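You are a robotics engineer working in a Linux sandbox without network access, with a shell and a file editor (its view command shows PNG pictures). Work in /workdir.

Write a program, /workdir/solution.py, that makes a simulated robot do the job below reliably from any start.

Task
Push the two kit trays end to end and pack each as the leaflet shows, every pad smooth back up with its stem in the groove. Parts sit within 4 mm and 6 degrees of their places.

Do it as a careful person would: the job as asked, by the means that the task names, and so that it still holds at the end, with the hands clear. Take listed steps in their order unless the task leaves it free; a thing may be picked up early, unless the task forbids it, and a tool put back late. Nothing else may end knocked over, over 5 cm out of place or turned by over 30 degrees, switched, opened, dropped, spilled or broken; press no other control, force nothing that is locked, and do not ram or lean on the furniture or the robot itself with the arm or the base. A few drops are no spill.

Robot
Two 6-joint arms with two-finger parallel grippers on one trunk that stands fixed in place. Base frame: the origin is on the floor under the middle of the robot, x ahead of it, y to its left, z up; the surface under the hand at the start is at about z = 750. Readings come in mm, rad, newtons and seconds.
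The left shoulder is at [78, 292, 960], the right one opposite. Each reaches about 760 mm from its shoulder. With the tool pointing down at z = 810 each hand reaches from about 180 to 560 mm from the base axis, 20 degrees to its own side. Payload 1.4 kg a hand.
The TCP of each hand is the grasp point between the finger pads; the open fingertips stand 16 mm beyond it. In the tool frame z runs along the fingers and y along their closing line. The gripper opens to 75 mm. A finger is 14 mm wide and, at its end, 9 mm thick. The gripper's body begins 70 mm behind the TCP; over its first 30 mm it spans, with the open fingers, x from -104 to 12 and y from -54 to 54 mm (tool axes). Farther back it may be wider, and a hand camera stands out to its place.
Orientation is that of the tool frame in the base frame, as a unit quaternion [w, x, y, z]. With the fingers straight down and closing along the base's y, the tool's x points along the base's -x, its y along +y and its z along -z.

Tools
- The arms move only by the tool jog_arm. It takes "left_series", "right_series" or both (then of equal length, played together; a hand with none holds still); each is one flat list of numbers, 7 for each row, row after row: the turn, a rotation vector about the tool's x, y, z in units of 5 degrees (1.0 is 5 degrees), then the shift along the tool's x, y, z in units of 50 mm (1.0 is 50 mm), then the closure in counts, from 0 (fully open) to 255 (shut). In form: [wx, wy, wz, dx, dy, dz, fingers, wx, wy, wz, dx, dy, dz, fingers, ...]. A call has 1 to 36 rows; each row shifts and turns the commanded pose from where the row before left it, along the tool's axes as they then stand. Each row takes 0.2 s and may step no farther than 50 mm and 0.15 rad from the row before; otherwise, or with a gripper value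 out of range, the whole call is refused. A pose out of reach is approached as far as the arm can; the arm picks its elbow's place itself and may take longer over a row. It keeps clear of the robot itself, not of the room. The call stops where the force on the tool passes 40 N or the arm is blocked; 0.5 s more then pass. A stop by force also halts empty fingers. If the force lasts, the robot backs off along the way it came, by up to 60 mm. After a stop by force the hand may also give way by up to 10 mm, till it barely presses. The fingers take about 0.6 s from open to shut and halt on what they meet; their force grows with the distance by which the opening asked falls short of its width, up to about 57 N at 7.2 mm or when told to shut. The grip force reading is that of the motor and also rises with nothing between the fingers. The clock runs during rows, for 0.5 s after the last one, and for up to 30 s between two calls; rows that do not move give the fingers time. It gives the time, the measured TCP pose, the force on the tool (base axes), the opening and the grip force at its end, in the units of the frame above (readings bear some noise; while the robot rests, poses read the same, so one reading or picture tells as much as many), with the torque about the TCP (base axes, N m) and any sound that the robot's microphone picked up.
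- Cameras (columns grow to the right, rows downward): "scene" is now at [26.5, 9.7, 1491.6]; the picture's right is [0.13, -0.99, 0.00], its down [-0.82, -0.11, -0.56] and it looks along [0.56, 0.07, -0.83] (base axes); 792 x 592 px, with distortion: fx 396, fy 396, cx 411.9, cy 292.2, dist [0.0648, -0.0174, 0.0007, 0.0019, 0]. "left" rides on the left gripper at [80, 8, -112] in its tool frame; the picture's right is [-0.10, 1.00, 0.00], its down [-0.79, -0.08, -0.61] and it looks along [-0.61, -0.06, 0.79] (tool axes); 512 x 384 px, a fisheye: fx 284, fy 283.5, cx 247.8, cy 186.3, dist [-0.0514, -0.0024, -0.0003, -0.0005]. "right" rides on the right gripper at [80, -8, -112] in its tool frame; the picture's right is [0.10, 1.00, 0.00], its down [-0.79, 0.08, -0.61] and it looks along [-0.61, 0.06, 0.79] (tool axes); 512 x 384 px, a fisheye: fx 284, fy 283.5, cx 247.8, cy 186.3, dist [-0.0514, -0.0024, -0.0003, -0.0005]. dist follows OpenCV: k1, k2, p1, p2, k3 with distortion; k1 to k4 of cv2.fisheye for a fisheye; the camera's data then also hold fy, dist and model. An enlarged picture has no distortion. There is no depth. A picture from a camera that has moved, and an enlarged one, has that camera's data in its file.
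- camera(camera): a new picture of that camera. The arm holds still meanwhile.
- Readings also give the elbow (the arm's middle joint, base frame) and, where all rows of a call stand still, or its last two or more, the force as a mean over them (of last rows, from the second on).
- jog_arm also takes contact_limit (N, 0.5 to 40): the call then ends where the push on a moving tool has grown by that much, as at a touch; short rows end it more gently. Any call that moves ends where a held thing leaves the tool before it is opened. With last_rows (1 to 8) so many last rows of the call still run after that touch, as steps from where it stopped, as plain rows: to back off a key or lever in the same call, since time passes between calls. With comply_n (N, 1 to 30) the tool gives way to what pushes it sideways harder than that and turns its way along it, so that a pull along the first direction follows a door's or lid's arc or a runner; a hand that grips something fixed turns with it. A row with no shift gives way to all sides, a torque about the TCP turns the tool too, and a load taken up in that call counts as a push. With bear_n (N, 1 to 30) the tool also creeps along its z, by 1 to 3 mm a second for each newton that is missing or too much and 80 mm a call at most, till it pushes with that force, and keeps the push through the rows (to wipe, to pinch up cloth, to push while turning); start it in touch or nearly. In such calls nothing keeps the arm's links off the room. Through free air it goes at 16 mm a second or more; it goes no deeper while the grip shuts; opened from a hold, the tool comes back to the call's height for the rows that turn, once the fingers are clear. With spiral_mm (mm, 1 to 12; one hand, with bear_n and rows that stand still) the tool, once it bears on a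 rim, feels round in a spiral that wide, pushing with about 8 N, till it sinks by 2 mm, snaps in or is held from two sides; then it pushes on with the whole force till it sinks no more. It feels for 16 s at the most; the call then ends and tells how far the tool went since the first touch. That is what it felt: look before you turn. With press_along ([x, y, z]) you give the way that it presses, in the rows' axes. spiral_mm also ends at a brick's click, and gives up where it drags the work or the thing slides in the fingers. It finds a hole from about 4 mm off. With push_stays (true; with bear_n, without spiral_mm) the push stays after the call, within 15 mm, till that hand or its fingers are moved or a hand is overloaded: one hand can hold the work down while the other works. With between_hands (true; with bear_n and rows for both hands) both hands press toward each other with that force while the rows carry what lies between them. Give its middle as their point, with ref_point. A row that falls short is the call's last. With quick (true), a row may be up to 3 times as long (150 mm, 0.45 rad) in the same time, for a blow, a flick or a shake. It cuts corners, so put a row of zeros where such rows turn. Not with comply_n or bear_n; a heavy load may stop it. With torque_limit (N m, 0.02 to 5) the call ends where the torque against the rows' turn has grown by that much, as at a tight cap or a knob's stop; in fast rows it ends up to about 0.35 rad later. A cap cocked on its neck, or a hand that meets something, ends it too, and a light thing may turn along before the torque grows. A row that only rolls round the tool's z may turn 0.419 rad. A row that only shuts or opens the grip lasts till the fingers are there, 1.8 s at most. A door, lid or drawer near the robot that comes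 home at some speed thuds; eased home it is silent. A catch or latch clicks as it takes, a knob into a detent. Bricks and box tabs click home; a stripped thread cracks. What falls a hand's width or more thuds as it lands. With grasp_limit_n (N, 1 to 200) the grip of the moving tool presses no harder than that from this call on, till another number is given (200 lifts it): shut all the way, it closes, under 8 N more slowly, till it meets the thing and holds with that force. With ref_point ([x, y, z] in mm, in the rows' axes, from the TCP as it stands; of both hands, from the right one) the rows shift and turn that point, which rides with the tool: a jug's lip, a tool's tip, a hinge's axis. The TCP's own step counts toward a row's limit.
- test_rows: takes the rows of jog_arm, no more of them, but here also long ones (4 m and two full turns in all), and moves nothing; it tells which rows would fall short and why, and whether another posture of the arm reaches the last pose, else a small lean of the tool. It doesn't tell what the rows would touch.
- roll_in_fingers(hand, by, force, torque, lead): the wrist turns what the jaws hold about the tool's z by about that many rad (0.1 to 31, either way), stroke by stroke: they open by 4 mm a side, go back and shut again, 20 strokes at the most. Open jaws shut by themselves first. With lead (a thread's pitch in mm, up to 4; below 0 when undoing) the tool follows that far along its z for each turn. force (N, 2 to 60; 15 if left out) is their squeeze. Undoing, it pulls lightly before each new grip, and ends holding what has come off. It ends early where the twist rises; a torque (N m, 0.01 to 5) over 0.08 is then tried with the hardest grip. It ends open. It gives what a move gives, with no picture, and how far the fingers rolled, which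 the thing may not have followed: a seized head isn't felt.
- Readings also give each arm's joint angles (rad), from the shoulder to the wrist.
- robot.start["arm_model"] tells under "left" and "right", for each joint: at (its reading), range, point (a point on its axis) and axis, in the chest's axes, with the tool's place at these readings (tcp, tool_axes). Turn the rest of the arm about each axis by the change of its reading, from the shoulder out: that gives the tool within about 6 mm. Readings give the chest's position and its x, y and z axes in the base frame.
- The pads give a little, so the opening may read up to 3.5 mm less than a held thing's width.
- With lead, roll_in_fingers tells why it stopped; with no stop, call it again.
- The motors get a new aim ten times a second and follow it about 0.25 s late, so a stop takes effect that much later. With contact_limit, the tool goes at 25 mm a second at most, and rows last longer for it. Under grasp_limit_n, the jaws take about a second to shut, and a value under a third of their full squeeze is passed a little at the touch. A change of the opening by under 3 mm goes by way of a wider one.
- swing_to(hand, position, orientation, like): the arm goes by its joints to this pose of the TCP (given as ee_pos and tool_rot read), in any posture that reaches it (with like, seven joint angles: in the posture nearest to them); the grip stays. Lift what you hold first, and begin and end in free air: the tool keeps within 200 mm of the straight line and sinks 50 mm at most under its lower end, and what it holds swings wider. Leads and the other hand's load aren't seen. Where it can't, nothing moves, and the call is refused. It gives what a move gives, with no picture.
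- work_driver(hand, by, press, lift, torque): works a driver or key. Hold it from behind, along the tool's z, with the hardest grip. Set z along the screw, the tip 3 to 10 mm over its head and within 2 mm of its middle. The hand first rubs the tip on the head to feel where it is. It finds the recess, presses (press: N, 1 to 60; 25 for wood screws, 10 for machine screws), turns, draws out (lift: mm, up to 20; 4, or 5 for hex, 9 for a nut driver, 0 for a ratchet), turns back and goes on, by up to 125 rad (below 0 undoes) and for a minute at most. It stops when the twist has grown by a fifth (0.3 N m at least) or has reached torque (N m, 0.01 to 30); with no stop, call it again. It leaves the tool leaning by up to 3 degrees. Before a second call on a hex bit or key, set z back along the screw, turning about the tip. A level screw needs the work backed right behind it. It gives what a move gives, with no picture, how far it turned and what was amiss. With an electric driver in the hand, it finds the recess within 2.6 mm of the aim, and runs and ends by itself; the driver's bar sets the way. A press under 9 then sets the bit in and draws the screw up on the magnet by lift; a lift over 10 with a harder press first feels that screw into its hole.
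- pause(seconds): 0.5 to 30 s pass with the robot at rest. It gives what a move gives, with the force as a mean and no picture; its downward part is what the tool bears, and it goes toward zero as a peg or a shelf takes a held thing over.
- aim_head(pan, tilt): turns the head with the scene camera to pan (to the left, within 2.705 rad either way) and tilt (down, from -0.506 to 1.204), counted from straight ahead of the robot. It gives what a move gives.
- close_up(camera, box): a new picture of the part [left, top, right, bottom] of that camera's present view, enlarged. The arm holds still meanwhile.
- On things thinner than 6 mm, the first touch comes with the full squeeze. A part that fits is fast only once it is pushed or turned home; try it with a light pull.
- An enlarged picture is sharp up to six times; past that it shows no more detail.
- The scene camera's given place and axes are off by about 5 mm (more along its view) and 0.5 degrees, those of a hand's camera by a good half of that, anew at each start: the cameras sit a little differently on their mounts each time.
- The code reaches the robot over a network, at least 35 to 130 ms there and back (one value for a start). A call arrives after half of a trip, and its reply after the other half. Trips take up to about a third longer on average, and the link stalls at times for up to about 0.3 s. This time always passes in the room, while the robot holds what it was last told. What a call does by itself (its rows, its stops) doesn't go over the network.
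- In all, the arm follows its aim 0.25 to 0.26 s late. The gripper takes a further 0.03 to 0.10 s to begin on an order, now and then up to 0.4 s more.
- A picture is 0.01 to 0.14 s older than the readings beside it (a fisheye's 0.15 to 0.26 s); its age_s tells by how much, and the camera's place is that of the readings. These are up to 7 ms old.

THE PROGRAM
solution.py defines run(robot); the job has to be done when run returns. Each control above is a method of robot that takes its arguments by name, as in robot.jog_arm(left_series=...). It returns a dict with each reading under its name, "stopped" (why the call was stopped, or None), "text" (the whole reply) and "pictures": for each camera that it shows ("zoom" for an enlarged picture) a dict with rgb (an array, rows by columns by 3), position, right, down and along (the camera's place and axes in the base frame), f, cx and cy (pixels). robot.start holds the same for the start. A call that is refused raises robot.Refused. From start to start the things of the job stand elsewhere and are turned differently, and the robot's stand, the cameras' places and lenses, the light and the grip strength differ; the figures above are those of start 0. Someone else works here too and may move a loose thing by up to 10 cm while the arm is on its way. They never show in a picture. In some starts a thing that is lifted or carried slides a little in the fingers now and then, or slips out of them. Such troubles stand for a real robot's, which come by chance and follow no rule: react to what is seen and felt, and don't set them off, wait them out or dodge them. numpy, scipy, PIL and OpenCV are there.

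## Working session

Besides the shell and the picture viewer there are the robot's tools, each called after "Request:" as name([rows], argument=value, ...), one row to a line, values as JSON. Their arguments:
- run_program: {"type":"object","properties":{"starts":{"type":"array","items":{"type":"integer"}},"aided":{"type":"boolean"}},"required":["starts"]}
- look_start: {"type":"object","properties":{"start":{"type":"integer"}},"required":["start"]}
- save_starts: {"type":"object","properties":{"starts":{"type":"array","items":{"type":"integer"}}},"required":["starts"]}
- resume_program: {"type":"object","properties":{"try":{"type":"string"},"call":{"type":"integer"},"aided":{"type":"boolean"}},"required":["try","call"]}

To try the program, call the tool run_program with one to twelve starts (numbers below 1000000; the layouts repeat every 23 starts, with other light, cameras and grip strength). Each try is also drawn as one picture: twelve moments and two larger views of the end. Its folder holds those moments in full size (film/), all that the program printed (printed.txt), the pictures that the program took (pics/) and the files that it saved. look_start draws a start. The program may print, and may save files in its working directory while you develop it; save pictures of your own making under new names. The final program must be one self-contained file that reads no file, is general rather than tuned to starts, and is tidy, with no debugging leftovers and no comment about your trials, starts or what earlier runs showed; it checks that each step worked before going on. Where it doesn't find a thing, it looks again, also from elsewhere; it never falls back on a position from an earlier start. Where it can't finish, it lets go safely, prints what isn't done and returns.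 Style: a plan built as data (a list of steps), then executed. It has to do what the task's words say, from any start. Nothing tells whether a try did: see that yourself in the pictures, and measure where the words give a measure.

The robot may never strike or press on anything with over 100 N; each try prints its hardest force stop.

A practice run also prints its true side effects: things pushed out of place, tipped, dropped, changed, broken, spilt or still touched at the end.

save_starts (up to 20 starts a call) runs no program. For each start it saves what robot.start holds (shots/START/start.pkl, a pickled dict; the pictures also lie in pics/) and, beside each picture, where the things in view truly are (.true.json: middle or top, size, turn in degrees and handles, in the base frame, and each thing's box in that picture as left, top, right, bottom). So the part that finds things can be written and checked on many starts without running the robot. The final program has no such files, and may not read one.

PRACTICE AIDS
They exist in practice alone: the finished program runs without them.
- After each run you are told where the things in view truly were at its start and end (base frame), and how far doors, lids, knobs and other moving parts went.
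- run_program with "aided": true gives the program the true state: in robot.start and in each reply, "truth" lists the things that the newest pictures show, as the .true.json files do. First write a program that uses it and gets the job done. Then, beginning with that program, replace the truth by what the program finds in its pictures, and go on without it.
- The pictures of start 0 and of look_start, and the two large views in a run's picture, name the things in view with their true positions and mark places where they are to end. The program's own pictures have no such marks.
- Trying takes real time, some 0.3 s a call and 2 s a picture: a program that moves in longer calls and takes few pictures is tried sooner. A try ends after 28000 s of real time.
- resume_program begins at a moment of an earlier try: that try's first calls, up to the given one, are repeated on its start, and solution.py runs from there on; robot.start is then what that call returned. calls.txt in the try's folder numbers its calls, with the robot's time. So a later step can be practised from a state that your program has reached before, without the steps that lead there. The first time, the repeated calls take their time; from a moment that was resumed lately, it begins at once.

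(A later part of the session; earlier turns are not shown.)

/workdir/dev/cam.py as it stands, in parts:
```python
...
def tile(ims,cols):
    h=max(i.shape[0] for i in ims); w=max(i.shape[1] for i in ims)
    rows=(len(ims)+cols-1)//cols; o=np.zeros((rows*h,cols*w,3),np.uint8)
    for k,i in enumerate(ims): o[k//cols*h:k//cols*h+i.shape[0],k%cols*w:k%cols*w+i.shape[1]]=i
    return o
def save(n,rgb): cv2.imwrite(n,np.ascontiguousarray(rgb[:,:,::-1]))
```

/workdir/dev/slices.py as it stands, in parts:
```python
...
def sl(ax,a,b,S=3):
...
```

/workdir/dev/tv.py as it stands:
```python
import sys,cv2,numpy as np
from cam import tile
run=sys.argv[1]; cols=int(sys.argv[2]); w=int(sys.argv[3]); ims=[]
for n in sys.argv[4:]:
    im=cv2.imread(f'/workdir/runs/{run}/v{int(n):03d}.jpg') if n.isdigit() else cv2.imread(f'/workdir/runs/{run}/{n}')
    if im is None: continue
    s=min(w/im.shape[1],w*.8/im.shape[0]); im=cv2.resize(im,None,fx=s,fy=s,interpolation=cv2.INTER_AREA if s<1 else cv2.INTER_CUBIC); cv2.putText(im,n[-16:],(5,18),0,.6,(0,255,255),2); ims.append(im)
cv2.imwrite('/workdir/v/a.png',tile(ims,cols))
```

```bash
cd /workdir; grep -E "corner|open 0" runs/033_start14/printed.txt | cut -c1-170; cd dev;  python tv.py 033_start14 3 500 6 7 11 12 16 17 21 26 32
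```

```text
== corner -3 3 before ([438.0, -395.0, 764.0], -94.0, 0, [756.0, 773.0])
  open 0: gap 16.8 force 22.1 hand moved [2.2, 0.5, -0.6, -0.0, -0.0, 0.1]
   closed ([437.0, -395.0, 765.0], -94.0, 1, [756.0, 774.0]) corner in part [-2.6, 0.2, 2.1, -1.0, -20.4, -0.1]
   lifted 16.8 ([436.0, -395.0, 788.0], -94.0, 1, [779.0, 797.0]) corner in part [-3.0, 0.6, 1.6, 0.3, -20.7, -0.3]
== corner -30 3 before ([435.0, -395.0, 764.0], -94.0, 0, [756.0, 773.0])
  open 0: gap 27.8 force 22.3 hand moved [1.3, 0.3, -2.6, -0.1, 0.1, -0.1]
   closed ([435.0, -395.0, 764.0], -93.0, 0, [756.0, 773.0]) corner in part [-30.9, 0.4, 0.4, -0.1, -18.6, 0.5]
   lifted 27.8 ([435.0, -395.0, 789.0], -93.0, 0, [781.0, 798.0]) corner in part [-30.8, 0.6, 0.0, -0.1, -18.5, 0.5]
== corner -19 3 before ([432.0, -395.0, 764.0], -93.0, 0, [756.0, 773.0])
  open 0: gap 23.6 force 21.8 hand moved [1.5, -0.1, -1.0, -0.0, 0.0, -0.1]
   closed ([430.0, -395.0, 764.0], -90.0, 0, [756.0, 773.0]) corner in part [-18.3, -0.2, 1.6, -3.1, -19.7, -1.1]
   lifted 23.6 ([428.0, -395.0, 790.0], -90.0, 0, [781.0, 798.0]) corner in part [-18.5, -0.1, 1.3, -2.2, -18.5, -0.3]
== corner 8 3 before ([429.0, -395.0, 764.0], -90.0, 0, [756.0, 773.0])
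  open 0: gap 21.9 force 22.0 hand moved [1.9, 0.1, -2.8, 0.0, 0.2, 0.2]
   closed ([428.0, -395.0, 765.0], -91.0, 0, [756.0, 773.0]) corner in part [9.4, 0.2, 1.2, 0.1, -20.6, 1.1]
   lifted 21.9 ([426.0, -396.0, 790.0], -91.0, 0, [782.0, 799.0]) corner in part [9.2, 0.1, 1.1, 0.2, -19.4, 1.1]
== corner 20 3 before ([426.0, -397.0, 764.0], -91.0, 0, [756.0, 773.0])
  open 0: gap 26.6 force 22.0 hand moved [2.0, 0.5, -2.4, 0.0, 0.1, 0.3]
   closed ([426.0, -397.0, 764.0], -92.0, 0, [756.0, 773.0]) corner in part [21.0, -0.2, 1.5, 0.4, -20.9, 1.5]
   lifted 26.6 ([423.0, -396.0, 788.0], -92.0, 0, [780.0, 797.0]) corner in part [20.7, -0.1, 1.6, 0.4, -20.4, 1.7]
== corner -3 7 before ([423.0, -397.0, 764.0], -92.0, 0, [756.0, 773.0])
  open 0: gap 15.9 force 21.9 hand moved [2.7, 0.3, -0.8, -0.0, -0.2, -0.1]
   closed ([423.0, -398.0, 764.0], -92.0, 0, [756.0, 773.0]) corner in part [-3.4, 0.9, 6.6, -0.4, -19.6, 1.1]
   lifted 15.8 ([422.0, -397.0, 789.0], -92.0, 2, [779.0, 799.0]) corner in part [-2.7, 1.2, 6.3, 0.0, -22.8, 1.2]
```

View /workdir/v/a.png

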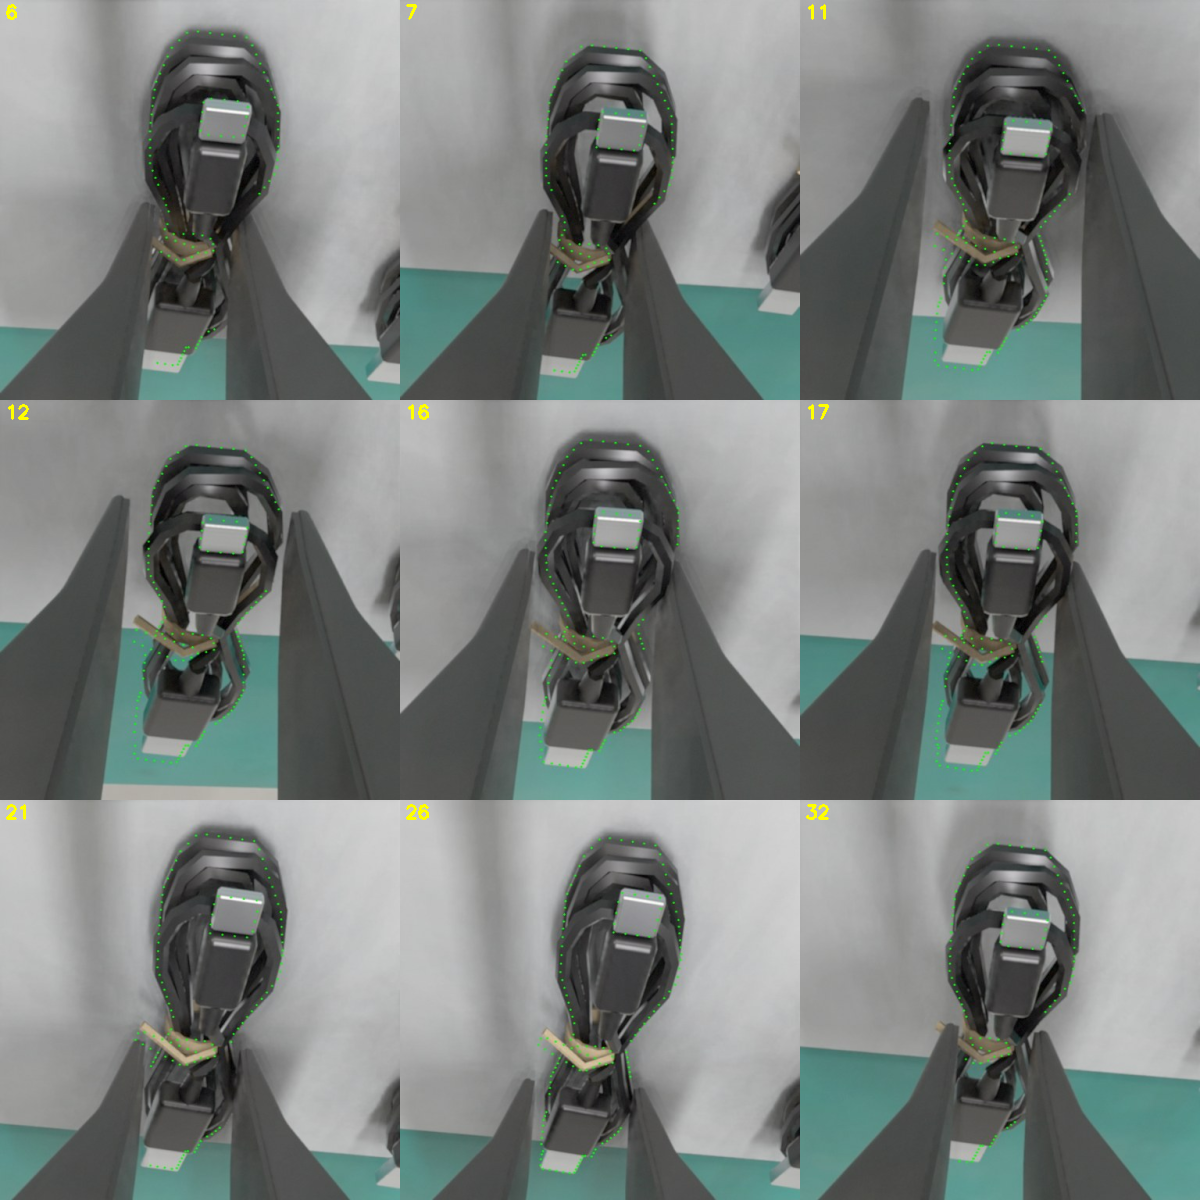

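```bash
cd /workdir; for r in 027 028; do grep -E "pick|settle|belief|release|TROUBLE|open" runs/${r}_start14/printed.txt | cut -c1-190 | head -16; grep -A2 '"pouch": Packing' runs/${r}_start14/solution.py; done; ls runs/033_start14/pics | head -5; cat dev/slices.py
```

```text
 pick pouch 2 right room 37 at [544.0, -404.2, 756.0, 0.5, -0.4, -93.8] grip [-19.9, 0.0, 41.4, 0.0, -20.0, 0.0]
  settle r x1 [-1.1, -0.9, 0.4, -0.0, 0.0, 0.1]
  settle r x3 [-0.0, 0.9, -0.7, 0.1, 0.3, 0.2]
  open 0: gap 5.2 force 18.6 hand moved [1.5, -0.2, 2.5, -0.1, -0.8, -0.2]
  settle r x1 [-0.2, -0.3, 1.1, -0.3, -0.0, 0.2]
  settle r x5 [0.3, -0.6, -1.3, -0.3, 0.2, 0.1]
  settle r x6 [0.8, 0.6, 1.7, 0.2, -0.1, 0.1]
  settle r x6 [-0.2, 0.4, 2.7, 0.2, -0.1, 0.1]
TROUBLE pouch 2 does not go down into its place
    "pouch": Packing(pose((-27.3, -76.7, 84.5)) @ about("y", -11) @ pose((0, 0, -15)), 1, (36, 18, 4), None,
                     (-21, 0, 24), (0,), (20, 25, 15), (0, 3, 6, 9, 12, 15, 18), 6, 15, 0.01),
    "cable": Packing(pose((13, 87, 73)) @ about("y", 10.5), 4, (34, 16, 4), pose((14, -27.8, 103)),
 pick pouch 2 right room 37 at [544.0, -404.2, 756.0, 0.5, -0.4, -93.8] grip [23.1, 0.0, 40.4, 0.0, -20.0, 0.0]
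  settle r x1 [-0.3, 0.6, -1.3, -0.1, -0.2, -0.1]
  settle r x4 [-0.4, -0.5, -0.0, -0.1, 0.1, -0.0]
  open 0: gap 5.1 force 18.6 hand moved [2.5, -0.7, 0.7, -0.1, -0.9, 0.1]
  settle r x1 [0.3, 0.1, -1.0, -0.2, -0.0, 0.4]
  settle r x0 [-0.2, -0.0, -0.4, -0.4, -0.5, 0.3]
  settle r x1 [0.2, -0.5, -0.5, -0.2, 0.2, -0.2]
  settle r x6 [0.9, 2.7, 12.3, 1.2, -1.2, 0.1]
TROUBLE the right hand did not get to its place
    "pouch": Packing(pose((-27.3, -77, 84.5)) @ about("y", -11) @ pose((0, 0, -15)),
                     ((3, 45), (3, 28), (3, 9), (-2, 7)), None,
                     (22, 0, 23), (0,), (20, 25, 15), (0, 3, 6, 9, 12, 15, 18), 6, 15, 0.01),
444_right.json
444_right.png
446_zoom.json
446_zoom.png
447_zoom.json
from fit0 import *
P=np.load('/workdir/dev/cloud.npy')
def sl(ax,a,b,S=3):
    Q=P[(P[:,ax]>=a)&(P[:,ax]<b)]; h=Q[:,0] if ax==1 else -Q[:,1]; L=80 if ax==1 else 125
    H=np.histogram2d(110-Q[:,2],h+L,bins=(115*S,2*L*S),range=((0,115),(0,2*L)))[0]; H=cv2.GaussianBlur(H,(0,0),.7)
    im=np.repeat((255-255*np.clip(H/np.percentile(H[H>0.05],80),0,1)).astype('u1')[...,None],3,2); g=im.copy()
    for x in range(-120,121,10):
        cv2.line(g,((x+L)*S,0),((x+L)*S,999),(255,150,150) if x%50==0 else (170,210,255),1)
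    for z in range(0,111,10): cv2.line(g,(0,(110-z)*S),(1999,(110-z)*S),(255,150,150) if z%50==0 else (170,210,255),1)
    im=np.minimum(im,g)
    for x in range(-120,121,20): cv2.putText(im,str(x if ax==1 else -x),((x+L)*S-10,115*S-3),0,.35,(0,0,200),1)
    for z in range(0,111,20): cv2.putText(im,str(z),(0,(110-z)*S+3),0,.35,(0,0,200),1)
    cv2.putText(im,f'{"XY"[ax]} {a}..{b}',(30,14),0,.5,(200,0,0),1); return im
if __name__=='__main__':
    save('/workdir/v/a.png',tile([sl(1,a,b) for a,b in ((90,99),(76,82),(42,54),(19,25),(2,10),(-20,-12),(-31,-25),(-55,-45),(-66,-60),(-76,-72),(-84,-78),(-95,-86))],3))
    save('/workdir/v/b.png',tile([sl(0,a,b) for a,b in ((-56,-46),(-42,-36),(-16,-5),(17,28),(39,50),(58,64))],2))
```

```bash
cd /workdir/dev; python - <<'E'
from slices import *
a=[sl(0,a,b,S=8)[:420,1280:] for a,b in ((-58,-52),(-52,-46),(-46,-38))]
b=[sl(1,a,b,S=8)[:420,:720] for a,b in ((-80,-73),(-92,-84),(-62,-55))]
c=[sl(0,a,b,S=8)[:420,:720] for a,b in ((8,14),(16,26),(36,52))]
save('/workdir/v/a.png',tile(a+b+c,3))
E
```

```text
(no output)
```

View /workdir/v/a.png

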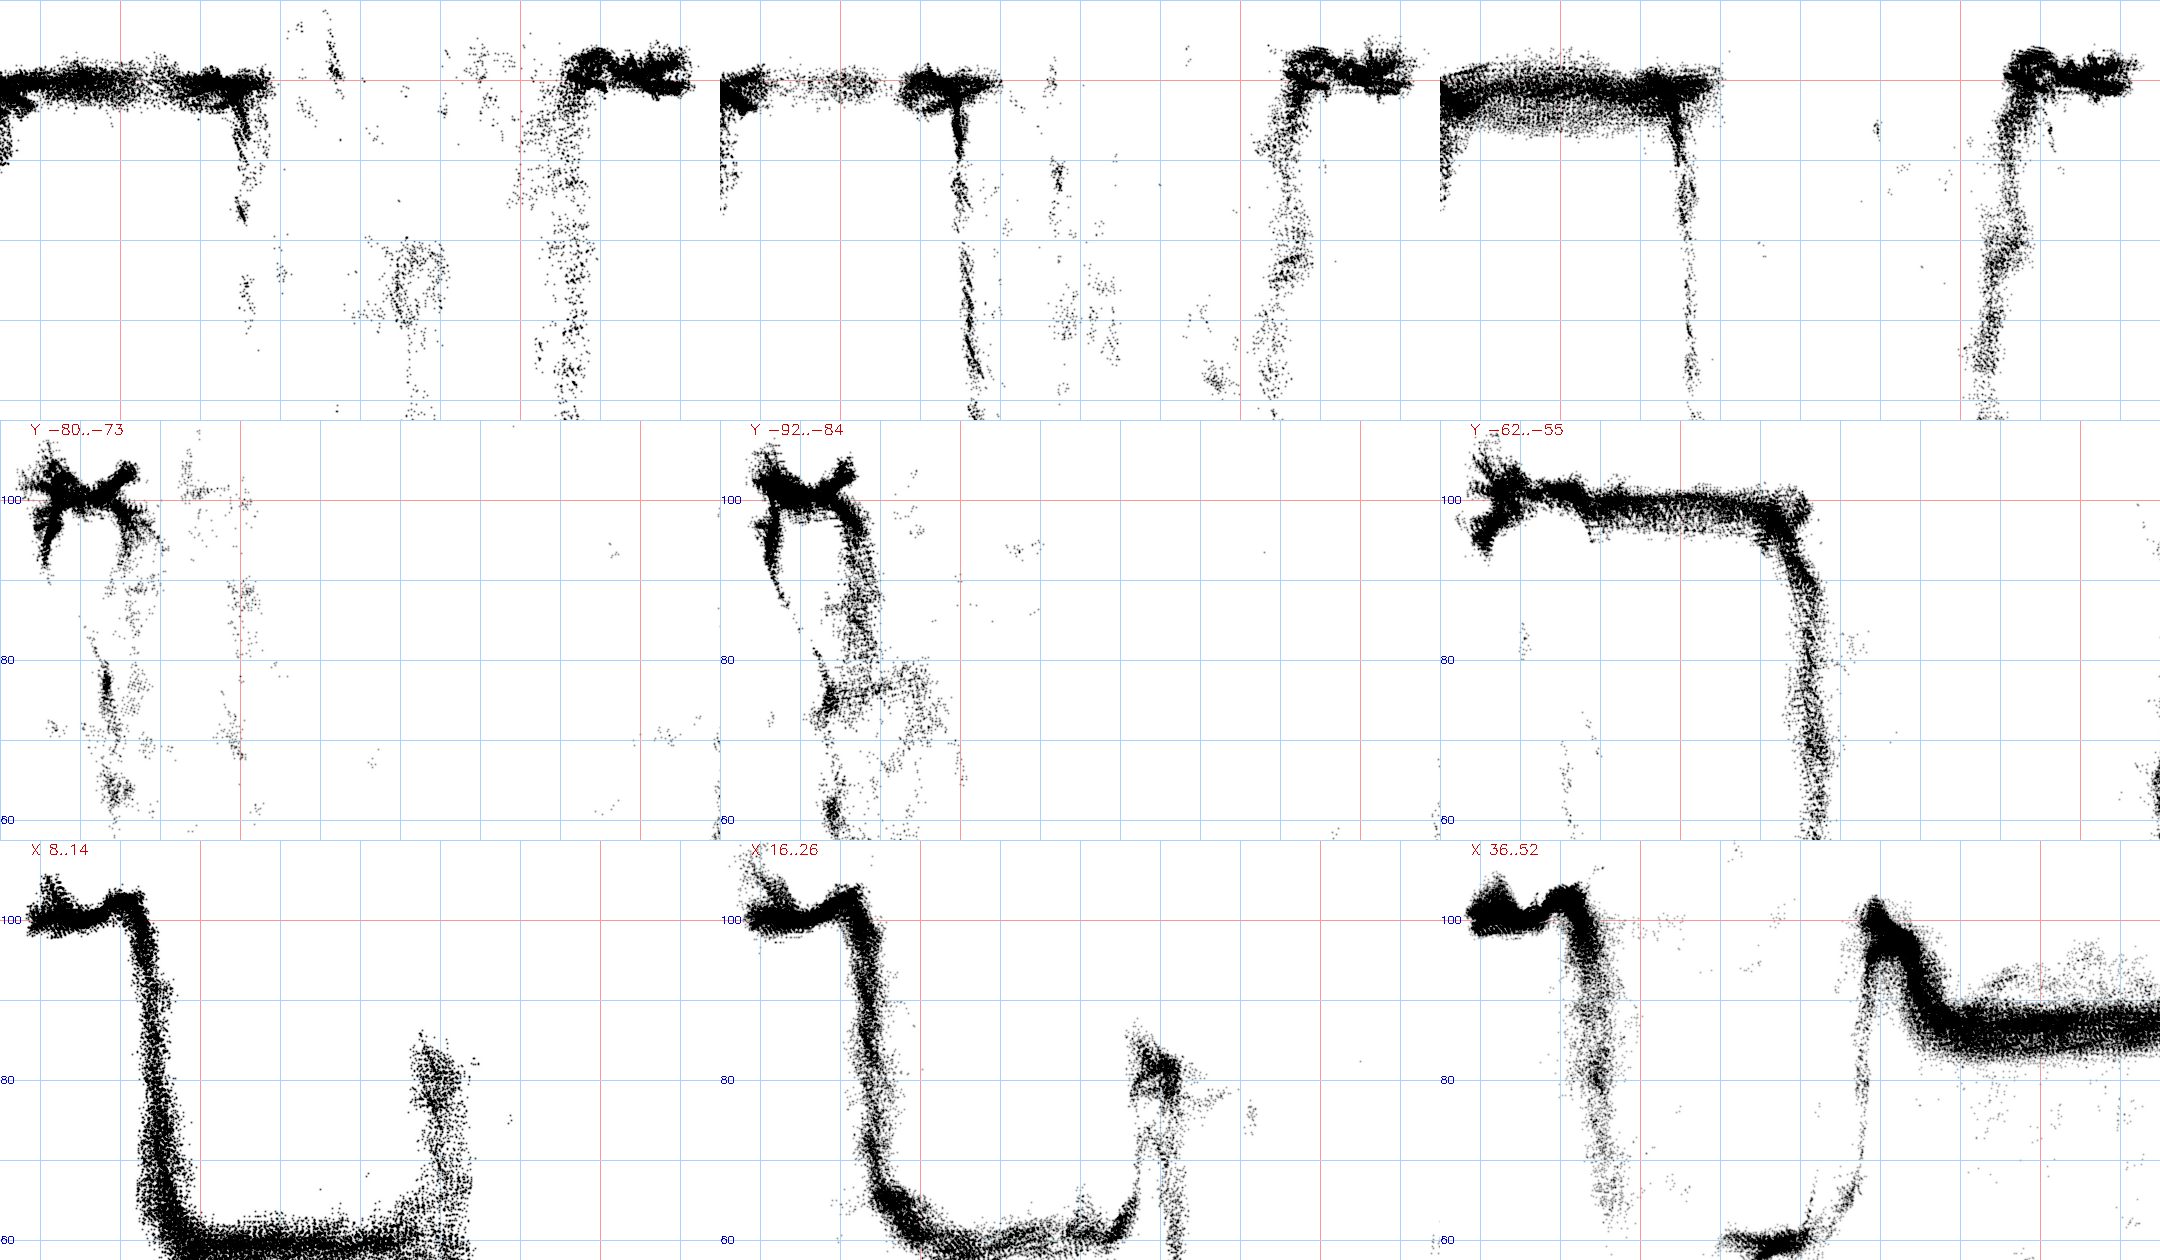

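```bash
cd /workdir && ls && ls src dev && wc -l src/*.py && cat src/10_geometry.py src/20_shapes.py
```

```text
dev
pics
runs
shots
solution.py
src
start0
v
dev:
S.py
base.py
build.py
bundle.py
bundle2.py
c_ori.py
cab4.pkl
cabobs.pkl
cal8.pkl
cal8.py
cam.py
cloud.npy
debug.py
ed.py
eyes.pkl
eyes2.pkl
f_cab.py
f_cab2.py
f_cab3.py
f_cab4.py
f_fing.py
f_fing2.py
f_fing3.py
f_link.py
f_link2.py
f_post.py
fing.pkl
fit0.py
fit1.py
fuse.py
go.sh
kerr.py
kin.py
lay.py
leaf.py
leaf2.py
leaf3.py
leaf4.py
leaf5.py
leaf6.py
lg.sh
lib0.py
mvs.pkl
mvs.py
ori.pkl
padrel.pkl
places.py
planviews.py
post.pkl
pv2.py
pv3.py
reach.py
reach2.py
reach3.py
reach4.py
shp.py
slices.py
t1.pkl
t1.py
t2.py
t3.py
t4.py
t_fric.py
t_load.py
t_search.py
tours.txt
trk.py
tv.py
v15.pkl
views0.pkl
views1.pkl
x_cab.py
x_cfg.py
x_fric.py
x_probe.py
x_push.py
x_survey.py

src:
10_geometry.py
20_shapes.py
30_vision.py
40_arm.py
50_sight.py
55_bench.py
60_trays.py
70_parts.py
90_plan.py
  169 src/10_geometry.py
  119 src/20_shapes.py
  377 src/30_vision.py
  212 src/40_arm.py
  106 src/50_sight.py
   67 src/55_bench.py
  141 src/60_trays.py
  150 src/70_parts.py
   35 src/90_plan.py
 1376 total
import collections
import copy
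import functools
import itertools
import math

import cv2
import numpy as np
from scipy.spatial import ConvexHull

DEG = math.pi / 180
TABLE = 750.0


# ---------------------------------------------------------------- poses

def pose(shift=(0, 0, 0), turn=(0, 0, 0)):
    """A 4 x 4 pose from a shift (mm) and a rotation vector (rad)."""
    out = np.eye(4)
    out[:3, :3] = cv2.Rodrigues(np.array(turn, float))[0]
    out[:3, 3] = shift
    return out


def about(axis, degrees):
    return pose(turn=np.eye(3)["xyz".index(axis)] * degrees * DEG)


def inverse(frame):
    out = np.eye(4)
    out[:3, :3] = frame[:3, :3].T
    out[:3, 3] = -frame[:3, :3].T @ frame[:3, 3]
    return out


def from_six(six):
    return pose(six[:3], six[3:])


def to_six(frame):
    """The shift and the rotation vector of a pose."""
    turn = frame[:3, :3]
    sine = np.array([turn[2, 1] - turn[1, 2], turn[0, 2] - turn[2, 0], turn[1, 0] - turn[0, 1]]) / 2
    size, cosine = np.linalg.norm(sine), (np.trace(turn) - 1) / 2
    if size < 1e-4:
        return np.r_[frame[:3, 3], sine if cosine > 0 else cv2.Rodrigues(turn)[0].ravel()]
    return np.r_[frame[:3, 3], sine * math.atan2(size, cosine) / size]


def difference(goal, now):
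    """The shift and the turn, in base axes, that lead from one pose to another."""
    return np.r_[goal[:3, 3] - now[:3, 3], to_six(goal @ inverse(now))[3:]]


def moved(frame, shift=(0, 0, 0), turn=(0, 0, 0)):
    """A pose shifted along the base axes and turned about its own origin."""
    out = pose(turn=turn) @ frame
    out[:3, 3] = frame[:3, 3] + shift
    return out


def carry(frame, points):
    return np.asarray(points, float) @ frame[:3, :3].T + frame[:3, 3]


def flat(x, y, z, degrees):
    return pose((x, y, z), (0, 0, degrees * DEG))


def heading(frame):
    """Where a pose's x axis points, in degrees."""
    return math.degrees(math.atan2(frame[1, 0] - frame[0, 1], frame[0, 0] + frame[1, 1]))


def wrapped(degrees):
    return (degrees + 180) % 360 - 180


def frame_of(axes, position):
    """A pose from three measured axes (rows) and a position."""
    left, _, right = np.linalg.svd(np.array(axes, float).T)
    out = pose(position)
    out[:3, :3] = left @ right
    return out


def quaternion_pose(position, quaternion):
    w, vector = quaternion[0], np.array(quaternion[1:], float)
    size = np.linalg.norm(vector) + 1e-12
    return pose(position, vector / size * 2 * math.atan2(size, w))


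def sigmas(shift, degrees):
    """Six standard deviations from shifts in mm and turns in degrees."""
    return np.r_[np.broadcast_to(shift, 3), np.broadcast_to(degrees, 3) * DEG]


# ---------------------------------------------------------------- kinematics

Load = collections.namedtuple("Load", "mass centre")
NO_LOAD = Load(0.0, (0, 0, 0))


class Chain:
    """The six joints of one arm."""

    JOINTS = [0, 1, 3, 4, 5, 6]

    def __init__(self, start, side):
        model = start["arm_model"][side]
        chest = frame_of(start["chest axes"], start["chest position"])
        self.rest = np.array(model["at"])[self.JOINTS]
        self.range = np.array(model["range"])[self.JOINTS]
        self.points = carry(chest, np.array(model["point"])[self.JOINTS])
        self.axes = np.array(model["axis"])[self.JOINTS] @ chest[:3, :3].T
        self.axes /= np.linalg.norm(self.axes, axis=1, keepdims=True)
        self.tool = chest @ frame_of(model["tool_axes"], model["tcp"])

    def links(self, angles):
        """The tool's pose, and a point on and the direction of each joint's axis."""
        frame, points, axes = np.eye(4), [], []
        for point, axis, angle in zip(self.points, self.axes, angles - self.rest):
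            points.append(frame[:3, :3] @ point + frame[:3, 3])
            axes.append(frame[:3, :3] @ axis)
            step = pose(turn=axis * angle)
            step[:3, 3] = point - step[:3, :3] @ point
            frame = frame @ step
        return frame @ self.tool, np.array(points), np.array(axes)

    def forward(self, angles):
        return self.links(angles)[0]

    def jacobian(self, goal):
        """How the tool shifts and turns with each joint, at a pose."""
        tool, points, axes = self.links(self.posture(goal)[0])
        return np.vstack([np.cross(axes, tool[:3, 3] - points).T, axes.T])

    def weight(self, angles, load, own=True):
        """The rough torque of gravity (N m) on each joint from a load, and from the arm's own mass."""
        tool, points, axes = self.links(angles)
        masses = [(load.mass, carry(tool, load.centre), 6)]
        if own:
            masses += [(0.9, (points[1] + points[2]) / 2, 2), (0.9, (points[2] + points[3]) / 2, 3),
                       (0.4, points[3], 3), (0.4, points[4], 4), (0.9, carry(tool, (-35, 0, -100)), 6)]
        torque = np.zeros(6)
        for mass, centre, joints in masses:
            lever = centre - points[:joints]
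            torque[:joints] += mass * 9.81e-3 * (lever[:, 0] * axes[:joints, 1] - lever[:, 1] * axes[:joints, 0])
        return torque

    def posture(self, goal):
        """Joint angles with the elbow up for a pose, and the reach (mm) that is left to spare."""
        wrist, pointing = carry(goal, (-44, 0, -166)) - self.points[0], goal[:3, 2]
        swing = math.atan2(wrist[1], wrist[0])
        outward, sideways = carry(about("z", -swing / DEG), pointing)[:2]
        pitch = math.atan2(outward, -pointing[2])
        reach = math.hypot(wrist[0], wrist[1]) - 20 - 74 * math.sin(pitch)
        rise = wrist[2] - 41 + 74 * math.cos(pitch)
        span = math.hypot(reach, rise)
        bend = math.acos(np.clip((264 ** 2 + 252.2 ** 2 - span ** 2) / (2 * 264 * 252.2), -1, 1))
        upper = math.atan2(reach, rise) - math.asin(252.2 * math.sin(bend) / min(span, 516.2))
        lower = upper + math.pi - bend
        mirror = np.sign(self.axes[0, 2])
        angles = np.array([mirror * swing, upper, math.pi + 0.24 - bend, math.pi - 0.24 - pitch - lower,
                           math.pi / 2 - mirror * math.asin(sideways), 0.0])
        tool, _, axes = self.links(angles)
        angles[5] = heading(inverse(tool) @ goal) * DEG * np.sign(axes[5] @ tool[:3, 2])
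        to_stops = np.minimum(angles - self.range[:, 0], self.range[:, 1] - angles).min()
        return angles, min(516 - span, 200 * to_stops)

# ---------------------------------------------------------------- shapes
# Each shape is a set of convex solids. A tray's frame lies under its middle, x away from the
# groove's side and y towards the cable's end; a part's axes are those of its tray when packed.

def block(xs, ys, zs):
    return np.array([(x, y, z) for x in xs for y in ys for z in zs], float)


def slab(half_x, half_y, radius, levels, centre=(0, 0)):
    """An upright solid with rounded corners; levels are (height, inset) pairs."""
    angles = np.arange(32) * math.pi / 16 + math.pi / 32
    ring = np.c_[np.cos(angles), np.sin(angles)]
    core = np.sign(ring) * (half_x - radius, half_y - radius) + centre
    return np.vstack([np.c_[core + ring * (radius - inset), np.full(32, z)] for z, inset in levels])


def peg(centre, radius, low, high):
    return slab(radius, radius, radius, [(low, 0), (high, 0)], centre)


def axle(levels):
    """A round solid along y; levels are (y, radius) pairs."""
    angles = np.arange(48) * math.pi / 24
    return np.vstack([np.c_[r * np.cos(angles), np.full(48, y), r * np.sin(angles)] for y, r in levels])


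def prism(profile, ys):
    return np.array([(x, y, z) for x, z in profile for y in ys], float)


def sheet(plan, zs):
    return np.array([(x, y, z) for x, y in plan for z in zs], float)


def planes_of(solid):
    return np.unique(ConvexHull(solid).equations.round(3), axis=0)


class Shape:
    """tone: its colour; step: the spacing of outline points; rough: how far (mm) the real outline
    strays; share and length: how much of the outline must be found; drawn: how many of the
    solids give an outline; marks: solids of the opposite tone; walls: what hides other things,
    where not the solids themselves."""

    def __init__(self, solids, tone, step=2.0, rough=0.15, share=0.5, length=60, drawn=None, marks=(), walls=None):
        self.plain, solids = len(solids), [*solids, *marks]
        self.solids, self.tone, self.step, self.rough = solids, tone, step, rough
        self.share, self.length, self.drawn = share, length, drawn
        self.planes = [planes_of(solid) for solid in solids]
        self.blockers = [planes_of(solid) for solid in walls] if walls else self.planes
        self.points, self.bulk = np.vstack(solids), np.vstack(walls or solids)
        self.middle = (self.points.min(0) + self.points.max(0)) / 2


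TRAY = Shape(
    [slab(73.5, 117.5, 10.5, [(97, 0), (100, 0), (101.5, 0.4), (102.6, 1.5), (103, 3)])], "pulp",
    step=4.0, rough=0.25, share=0.65, length=160,
    walls=[block((-73, 73), (107, 117), (97, 103)), block((-73, 73), (-117, -106), (97, 103)),
           block((-73, -63), (-117, 117), (97, 103)), block((64, 73), (-117, 117), (97, 103)),
           block((-66, 66), (106, 109), (30, 100)), block((-66, 66), (-108, -105), (0, 100)),
           block((-66, -63), (-108, 108), (30, 100)), block((-66, -33), (-66, 28), (30, 100)),
           block((-66, -33), (70, 85), (30, 100)), block((12, 34), (-4, 28), (30, 96)),
           block((12, 34), (-80, -44), (30, 96)), block((12, 66), (-80, 28), (30, 69)),
           block((34, 66), (17, 30), (30, 100)), block((57, 66), (-80, -14), (30, 94)),
           block((34, 66), (28, 71), (30, 87)), block((12, 66), (69, 107), (30, 60))])
BOARD = Shape([block((-150, 150), (-65, 65), (2, 6))], "grey", step=4.0, length=160)
POST = Shape([axle([(-99.5, 38.6), (-97.3, 43.8), (-94.5, 46), (-89, 43.8), (-86.9, 38.6)]),
              axle([(-90, 19.1), (97, 19.1), (99.5, 18)]),
              np.vstack([axle([(32.9, 40), (56.8, 40)]) + (-0.3, 0, 1.1), prism([(37, 43.1)], (32.9, 56.8))]),
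              peg((54.1, 44.9), 10.9, 34.9, 42.9), block((33, 54.1), (34, 55.8), (34.9, 40.9))],
             "dark", step=3.0, rough=0.3)
LINK = Shape([block((-8.7, 8.7), (-37.5, 40), (0, 14.2)), peg((0, 44.3), 10.7, 0, 16), peg((0, -45.3), 9.3, 0, 14)],
             "steel", rough=0.3, share=0.7)
PAD = Shape([slab(50.9, 43, 11.5, [(0, 1.7), (1.7, 0), (6.4, 0), (7.9, 1.5)]), block((-63, -49), (-4.2, 4.2), (1, 7.4))],
            "dark", step=3.0, share=0.65)
CABLE = Shape(
    [sheet([(-41.5, -4.1), (-41.3, 5.7), (-27.7, 12.9), (-21.5, 13.7), (2, 6), (2, -2.4), (-20.4, -9.1), (-29.6, -9.3),
            (-37.7, -6.8)], (-1.5, 9)),
     sheet([(2, 6.8), (24.2, 13.2), (34.6, 11.5), (41.5, 8.5), (45.2, 3.7), (44.5, -2.6), (34.6, -8.1), (24.9, -9.1),
            (2, -3)], (-1.5, 8)),
     carry(flat(15, 0, 0, -8.4), block((-1.4, 20.5), (-7.2, 7.1), (7, 16.3))), block((-35.6, -20), (-1.5, 6.8), (7, 15.2))],
    "dark", rough=0.4, share=0.6, length=50,
    marks=[carry(flat(15, 0, 0, -8.4), block((20.5, 32), (-5.3, 4.8), (11.8, 16.1))),
           block((-41.9, -35.6), (-1, 5.7), (14, 15.3)),
           sheet([(0.1, 4.2), (2.6, 4.7), (3.5, -1.6), (2.7, -6), (-0.2, -6), (-1.4, 1.3)], (9.5, 11)),
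           sheet([(3.7, -2), (-3.7, -12.4), (-5.2, -11.6), (0.6, 1.5)], (11.8, 13.2))])
CREST = [(-27.5, 0.2, -0.8), (-22.3, 0.7, -2.2), (-18.8, 0, -3.5), (-14, 1.3, -1.7), (-8.6, 2, -1.2), (-4, 0.2, -3),
         (-2, 0.8, -2.6), (0.7, 0.6, -2.2), (4.5, 0.3, -3), (11, 1.7, -2.2), (16, 0.3, -3.2), (20.3, 1.8, -2.5),
         (24.8, 0.2, -2.8), (28.7, 0.8, 0)]
POUCH = Shape([sheet([(x - 0.7, y + 0.8) for x, *ys in pair for y in ys], (29, 29.2)) for pair in zip(CREST, CREST[1:])],
              "grey", step=1.0, rough=0.3, share=0.5, length=40, walls=[block((-33, 33), (-2.5, 2.5), (0, 29))])
LIMB = Shape([peg((0, 0), 42, -30, 290)[::4]], "any")
CAMERA = Shape([block((10, 95), (-16, 16), (-125, -88))], "any")
FINGER = [(16, 6.2, -5.1, 0.4, 3.0), (12, 6.5, -9.3, 0.5, 3.5), (0, 7, -17, 0, 5.2), (-12, 7.3, -27, 0.5, 7.0),
          (-25, 7.5, -39.5, 1.4, 12.1), (-38, 7.5, -54, 2.9, 17.5), (-50, 7.5, -78, 4, 22.5), (-64, 8, -100, 4, 25)]


@functools.lru_cache(None)
def hand_shape(gap):
    """The gripper in the tool's frame; FINGER gives z, both edges' x, and the inner and outer y."""
    levels = [np.array([(front, inner, z), (front, outer, z), (back, inner, z), (back, 0.8 * outer, z)])
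              + (0, gap / 2, 0) for z, front, back, inner, outer in FINGER]
    pieces = [np.vstack(pair) * (1, side, 1) for pair in zip(levels, levels[1:]) for side in (1, -1)]
    body = [block((-104, 10), (-50, 50), (-85, -64)), peg((-44, 0), 36, -250, -85)[::4]]
    walls = [np.vstack(pieces[first:last:2]) for first, last in ((0, 6), (1, 6), (6, 14), (7, 14))]
    return Shape(pieces + body, "dark", share=0.7, length=150, drawn=10, walls=walls + body)


def hand_points(gap):
    """Points all over what the gripper and its camera can touch with, in the tool's frame."""
    def filled(*spans):
        return block(*(np.linspace(low, high, int(abs(high - low) / 9) + 2) for low, high in spans))

    fingers = [filled((back, 7), (side * gap / 2, side * (gap / 2 + thick)), zs) for side in (1, -1)
               for zs, back, thick in (((3, -8), -33, 8.5), ((-8, -16), -34, 14.5), ((-16, -32), -53, 16.5),
                                       ((-32, -50), -75, 22.5), ((-50, -70), -100, 27))]
    return np.vstack(fingers + [filled((-104, 12), (-54, 54), (-70, -75)), filled((66, 94), (-22, 22), (-98, -126)),
                                filled((12, 66), (-12, 12), (-100, -105))])
```

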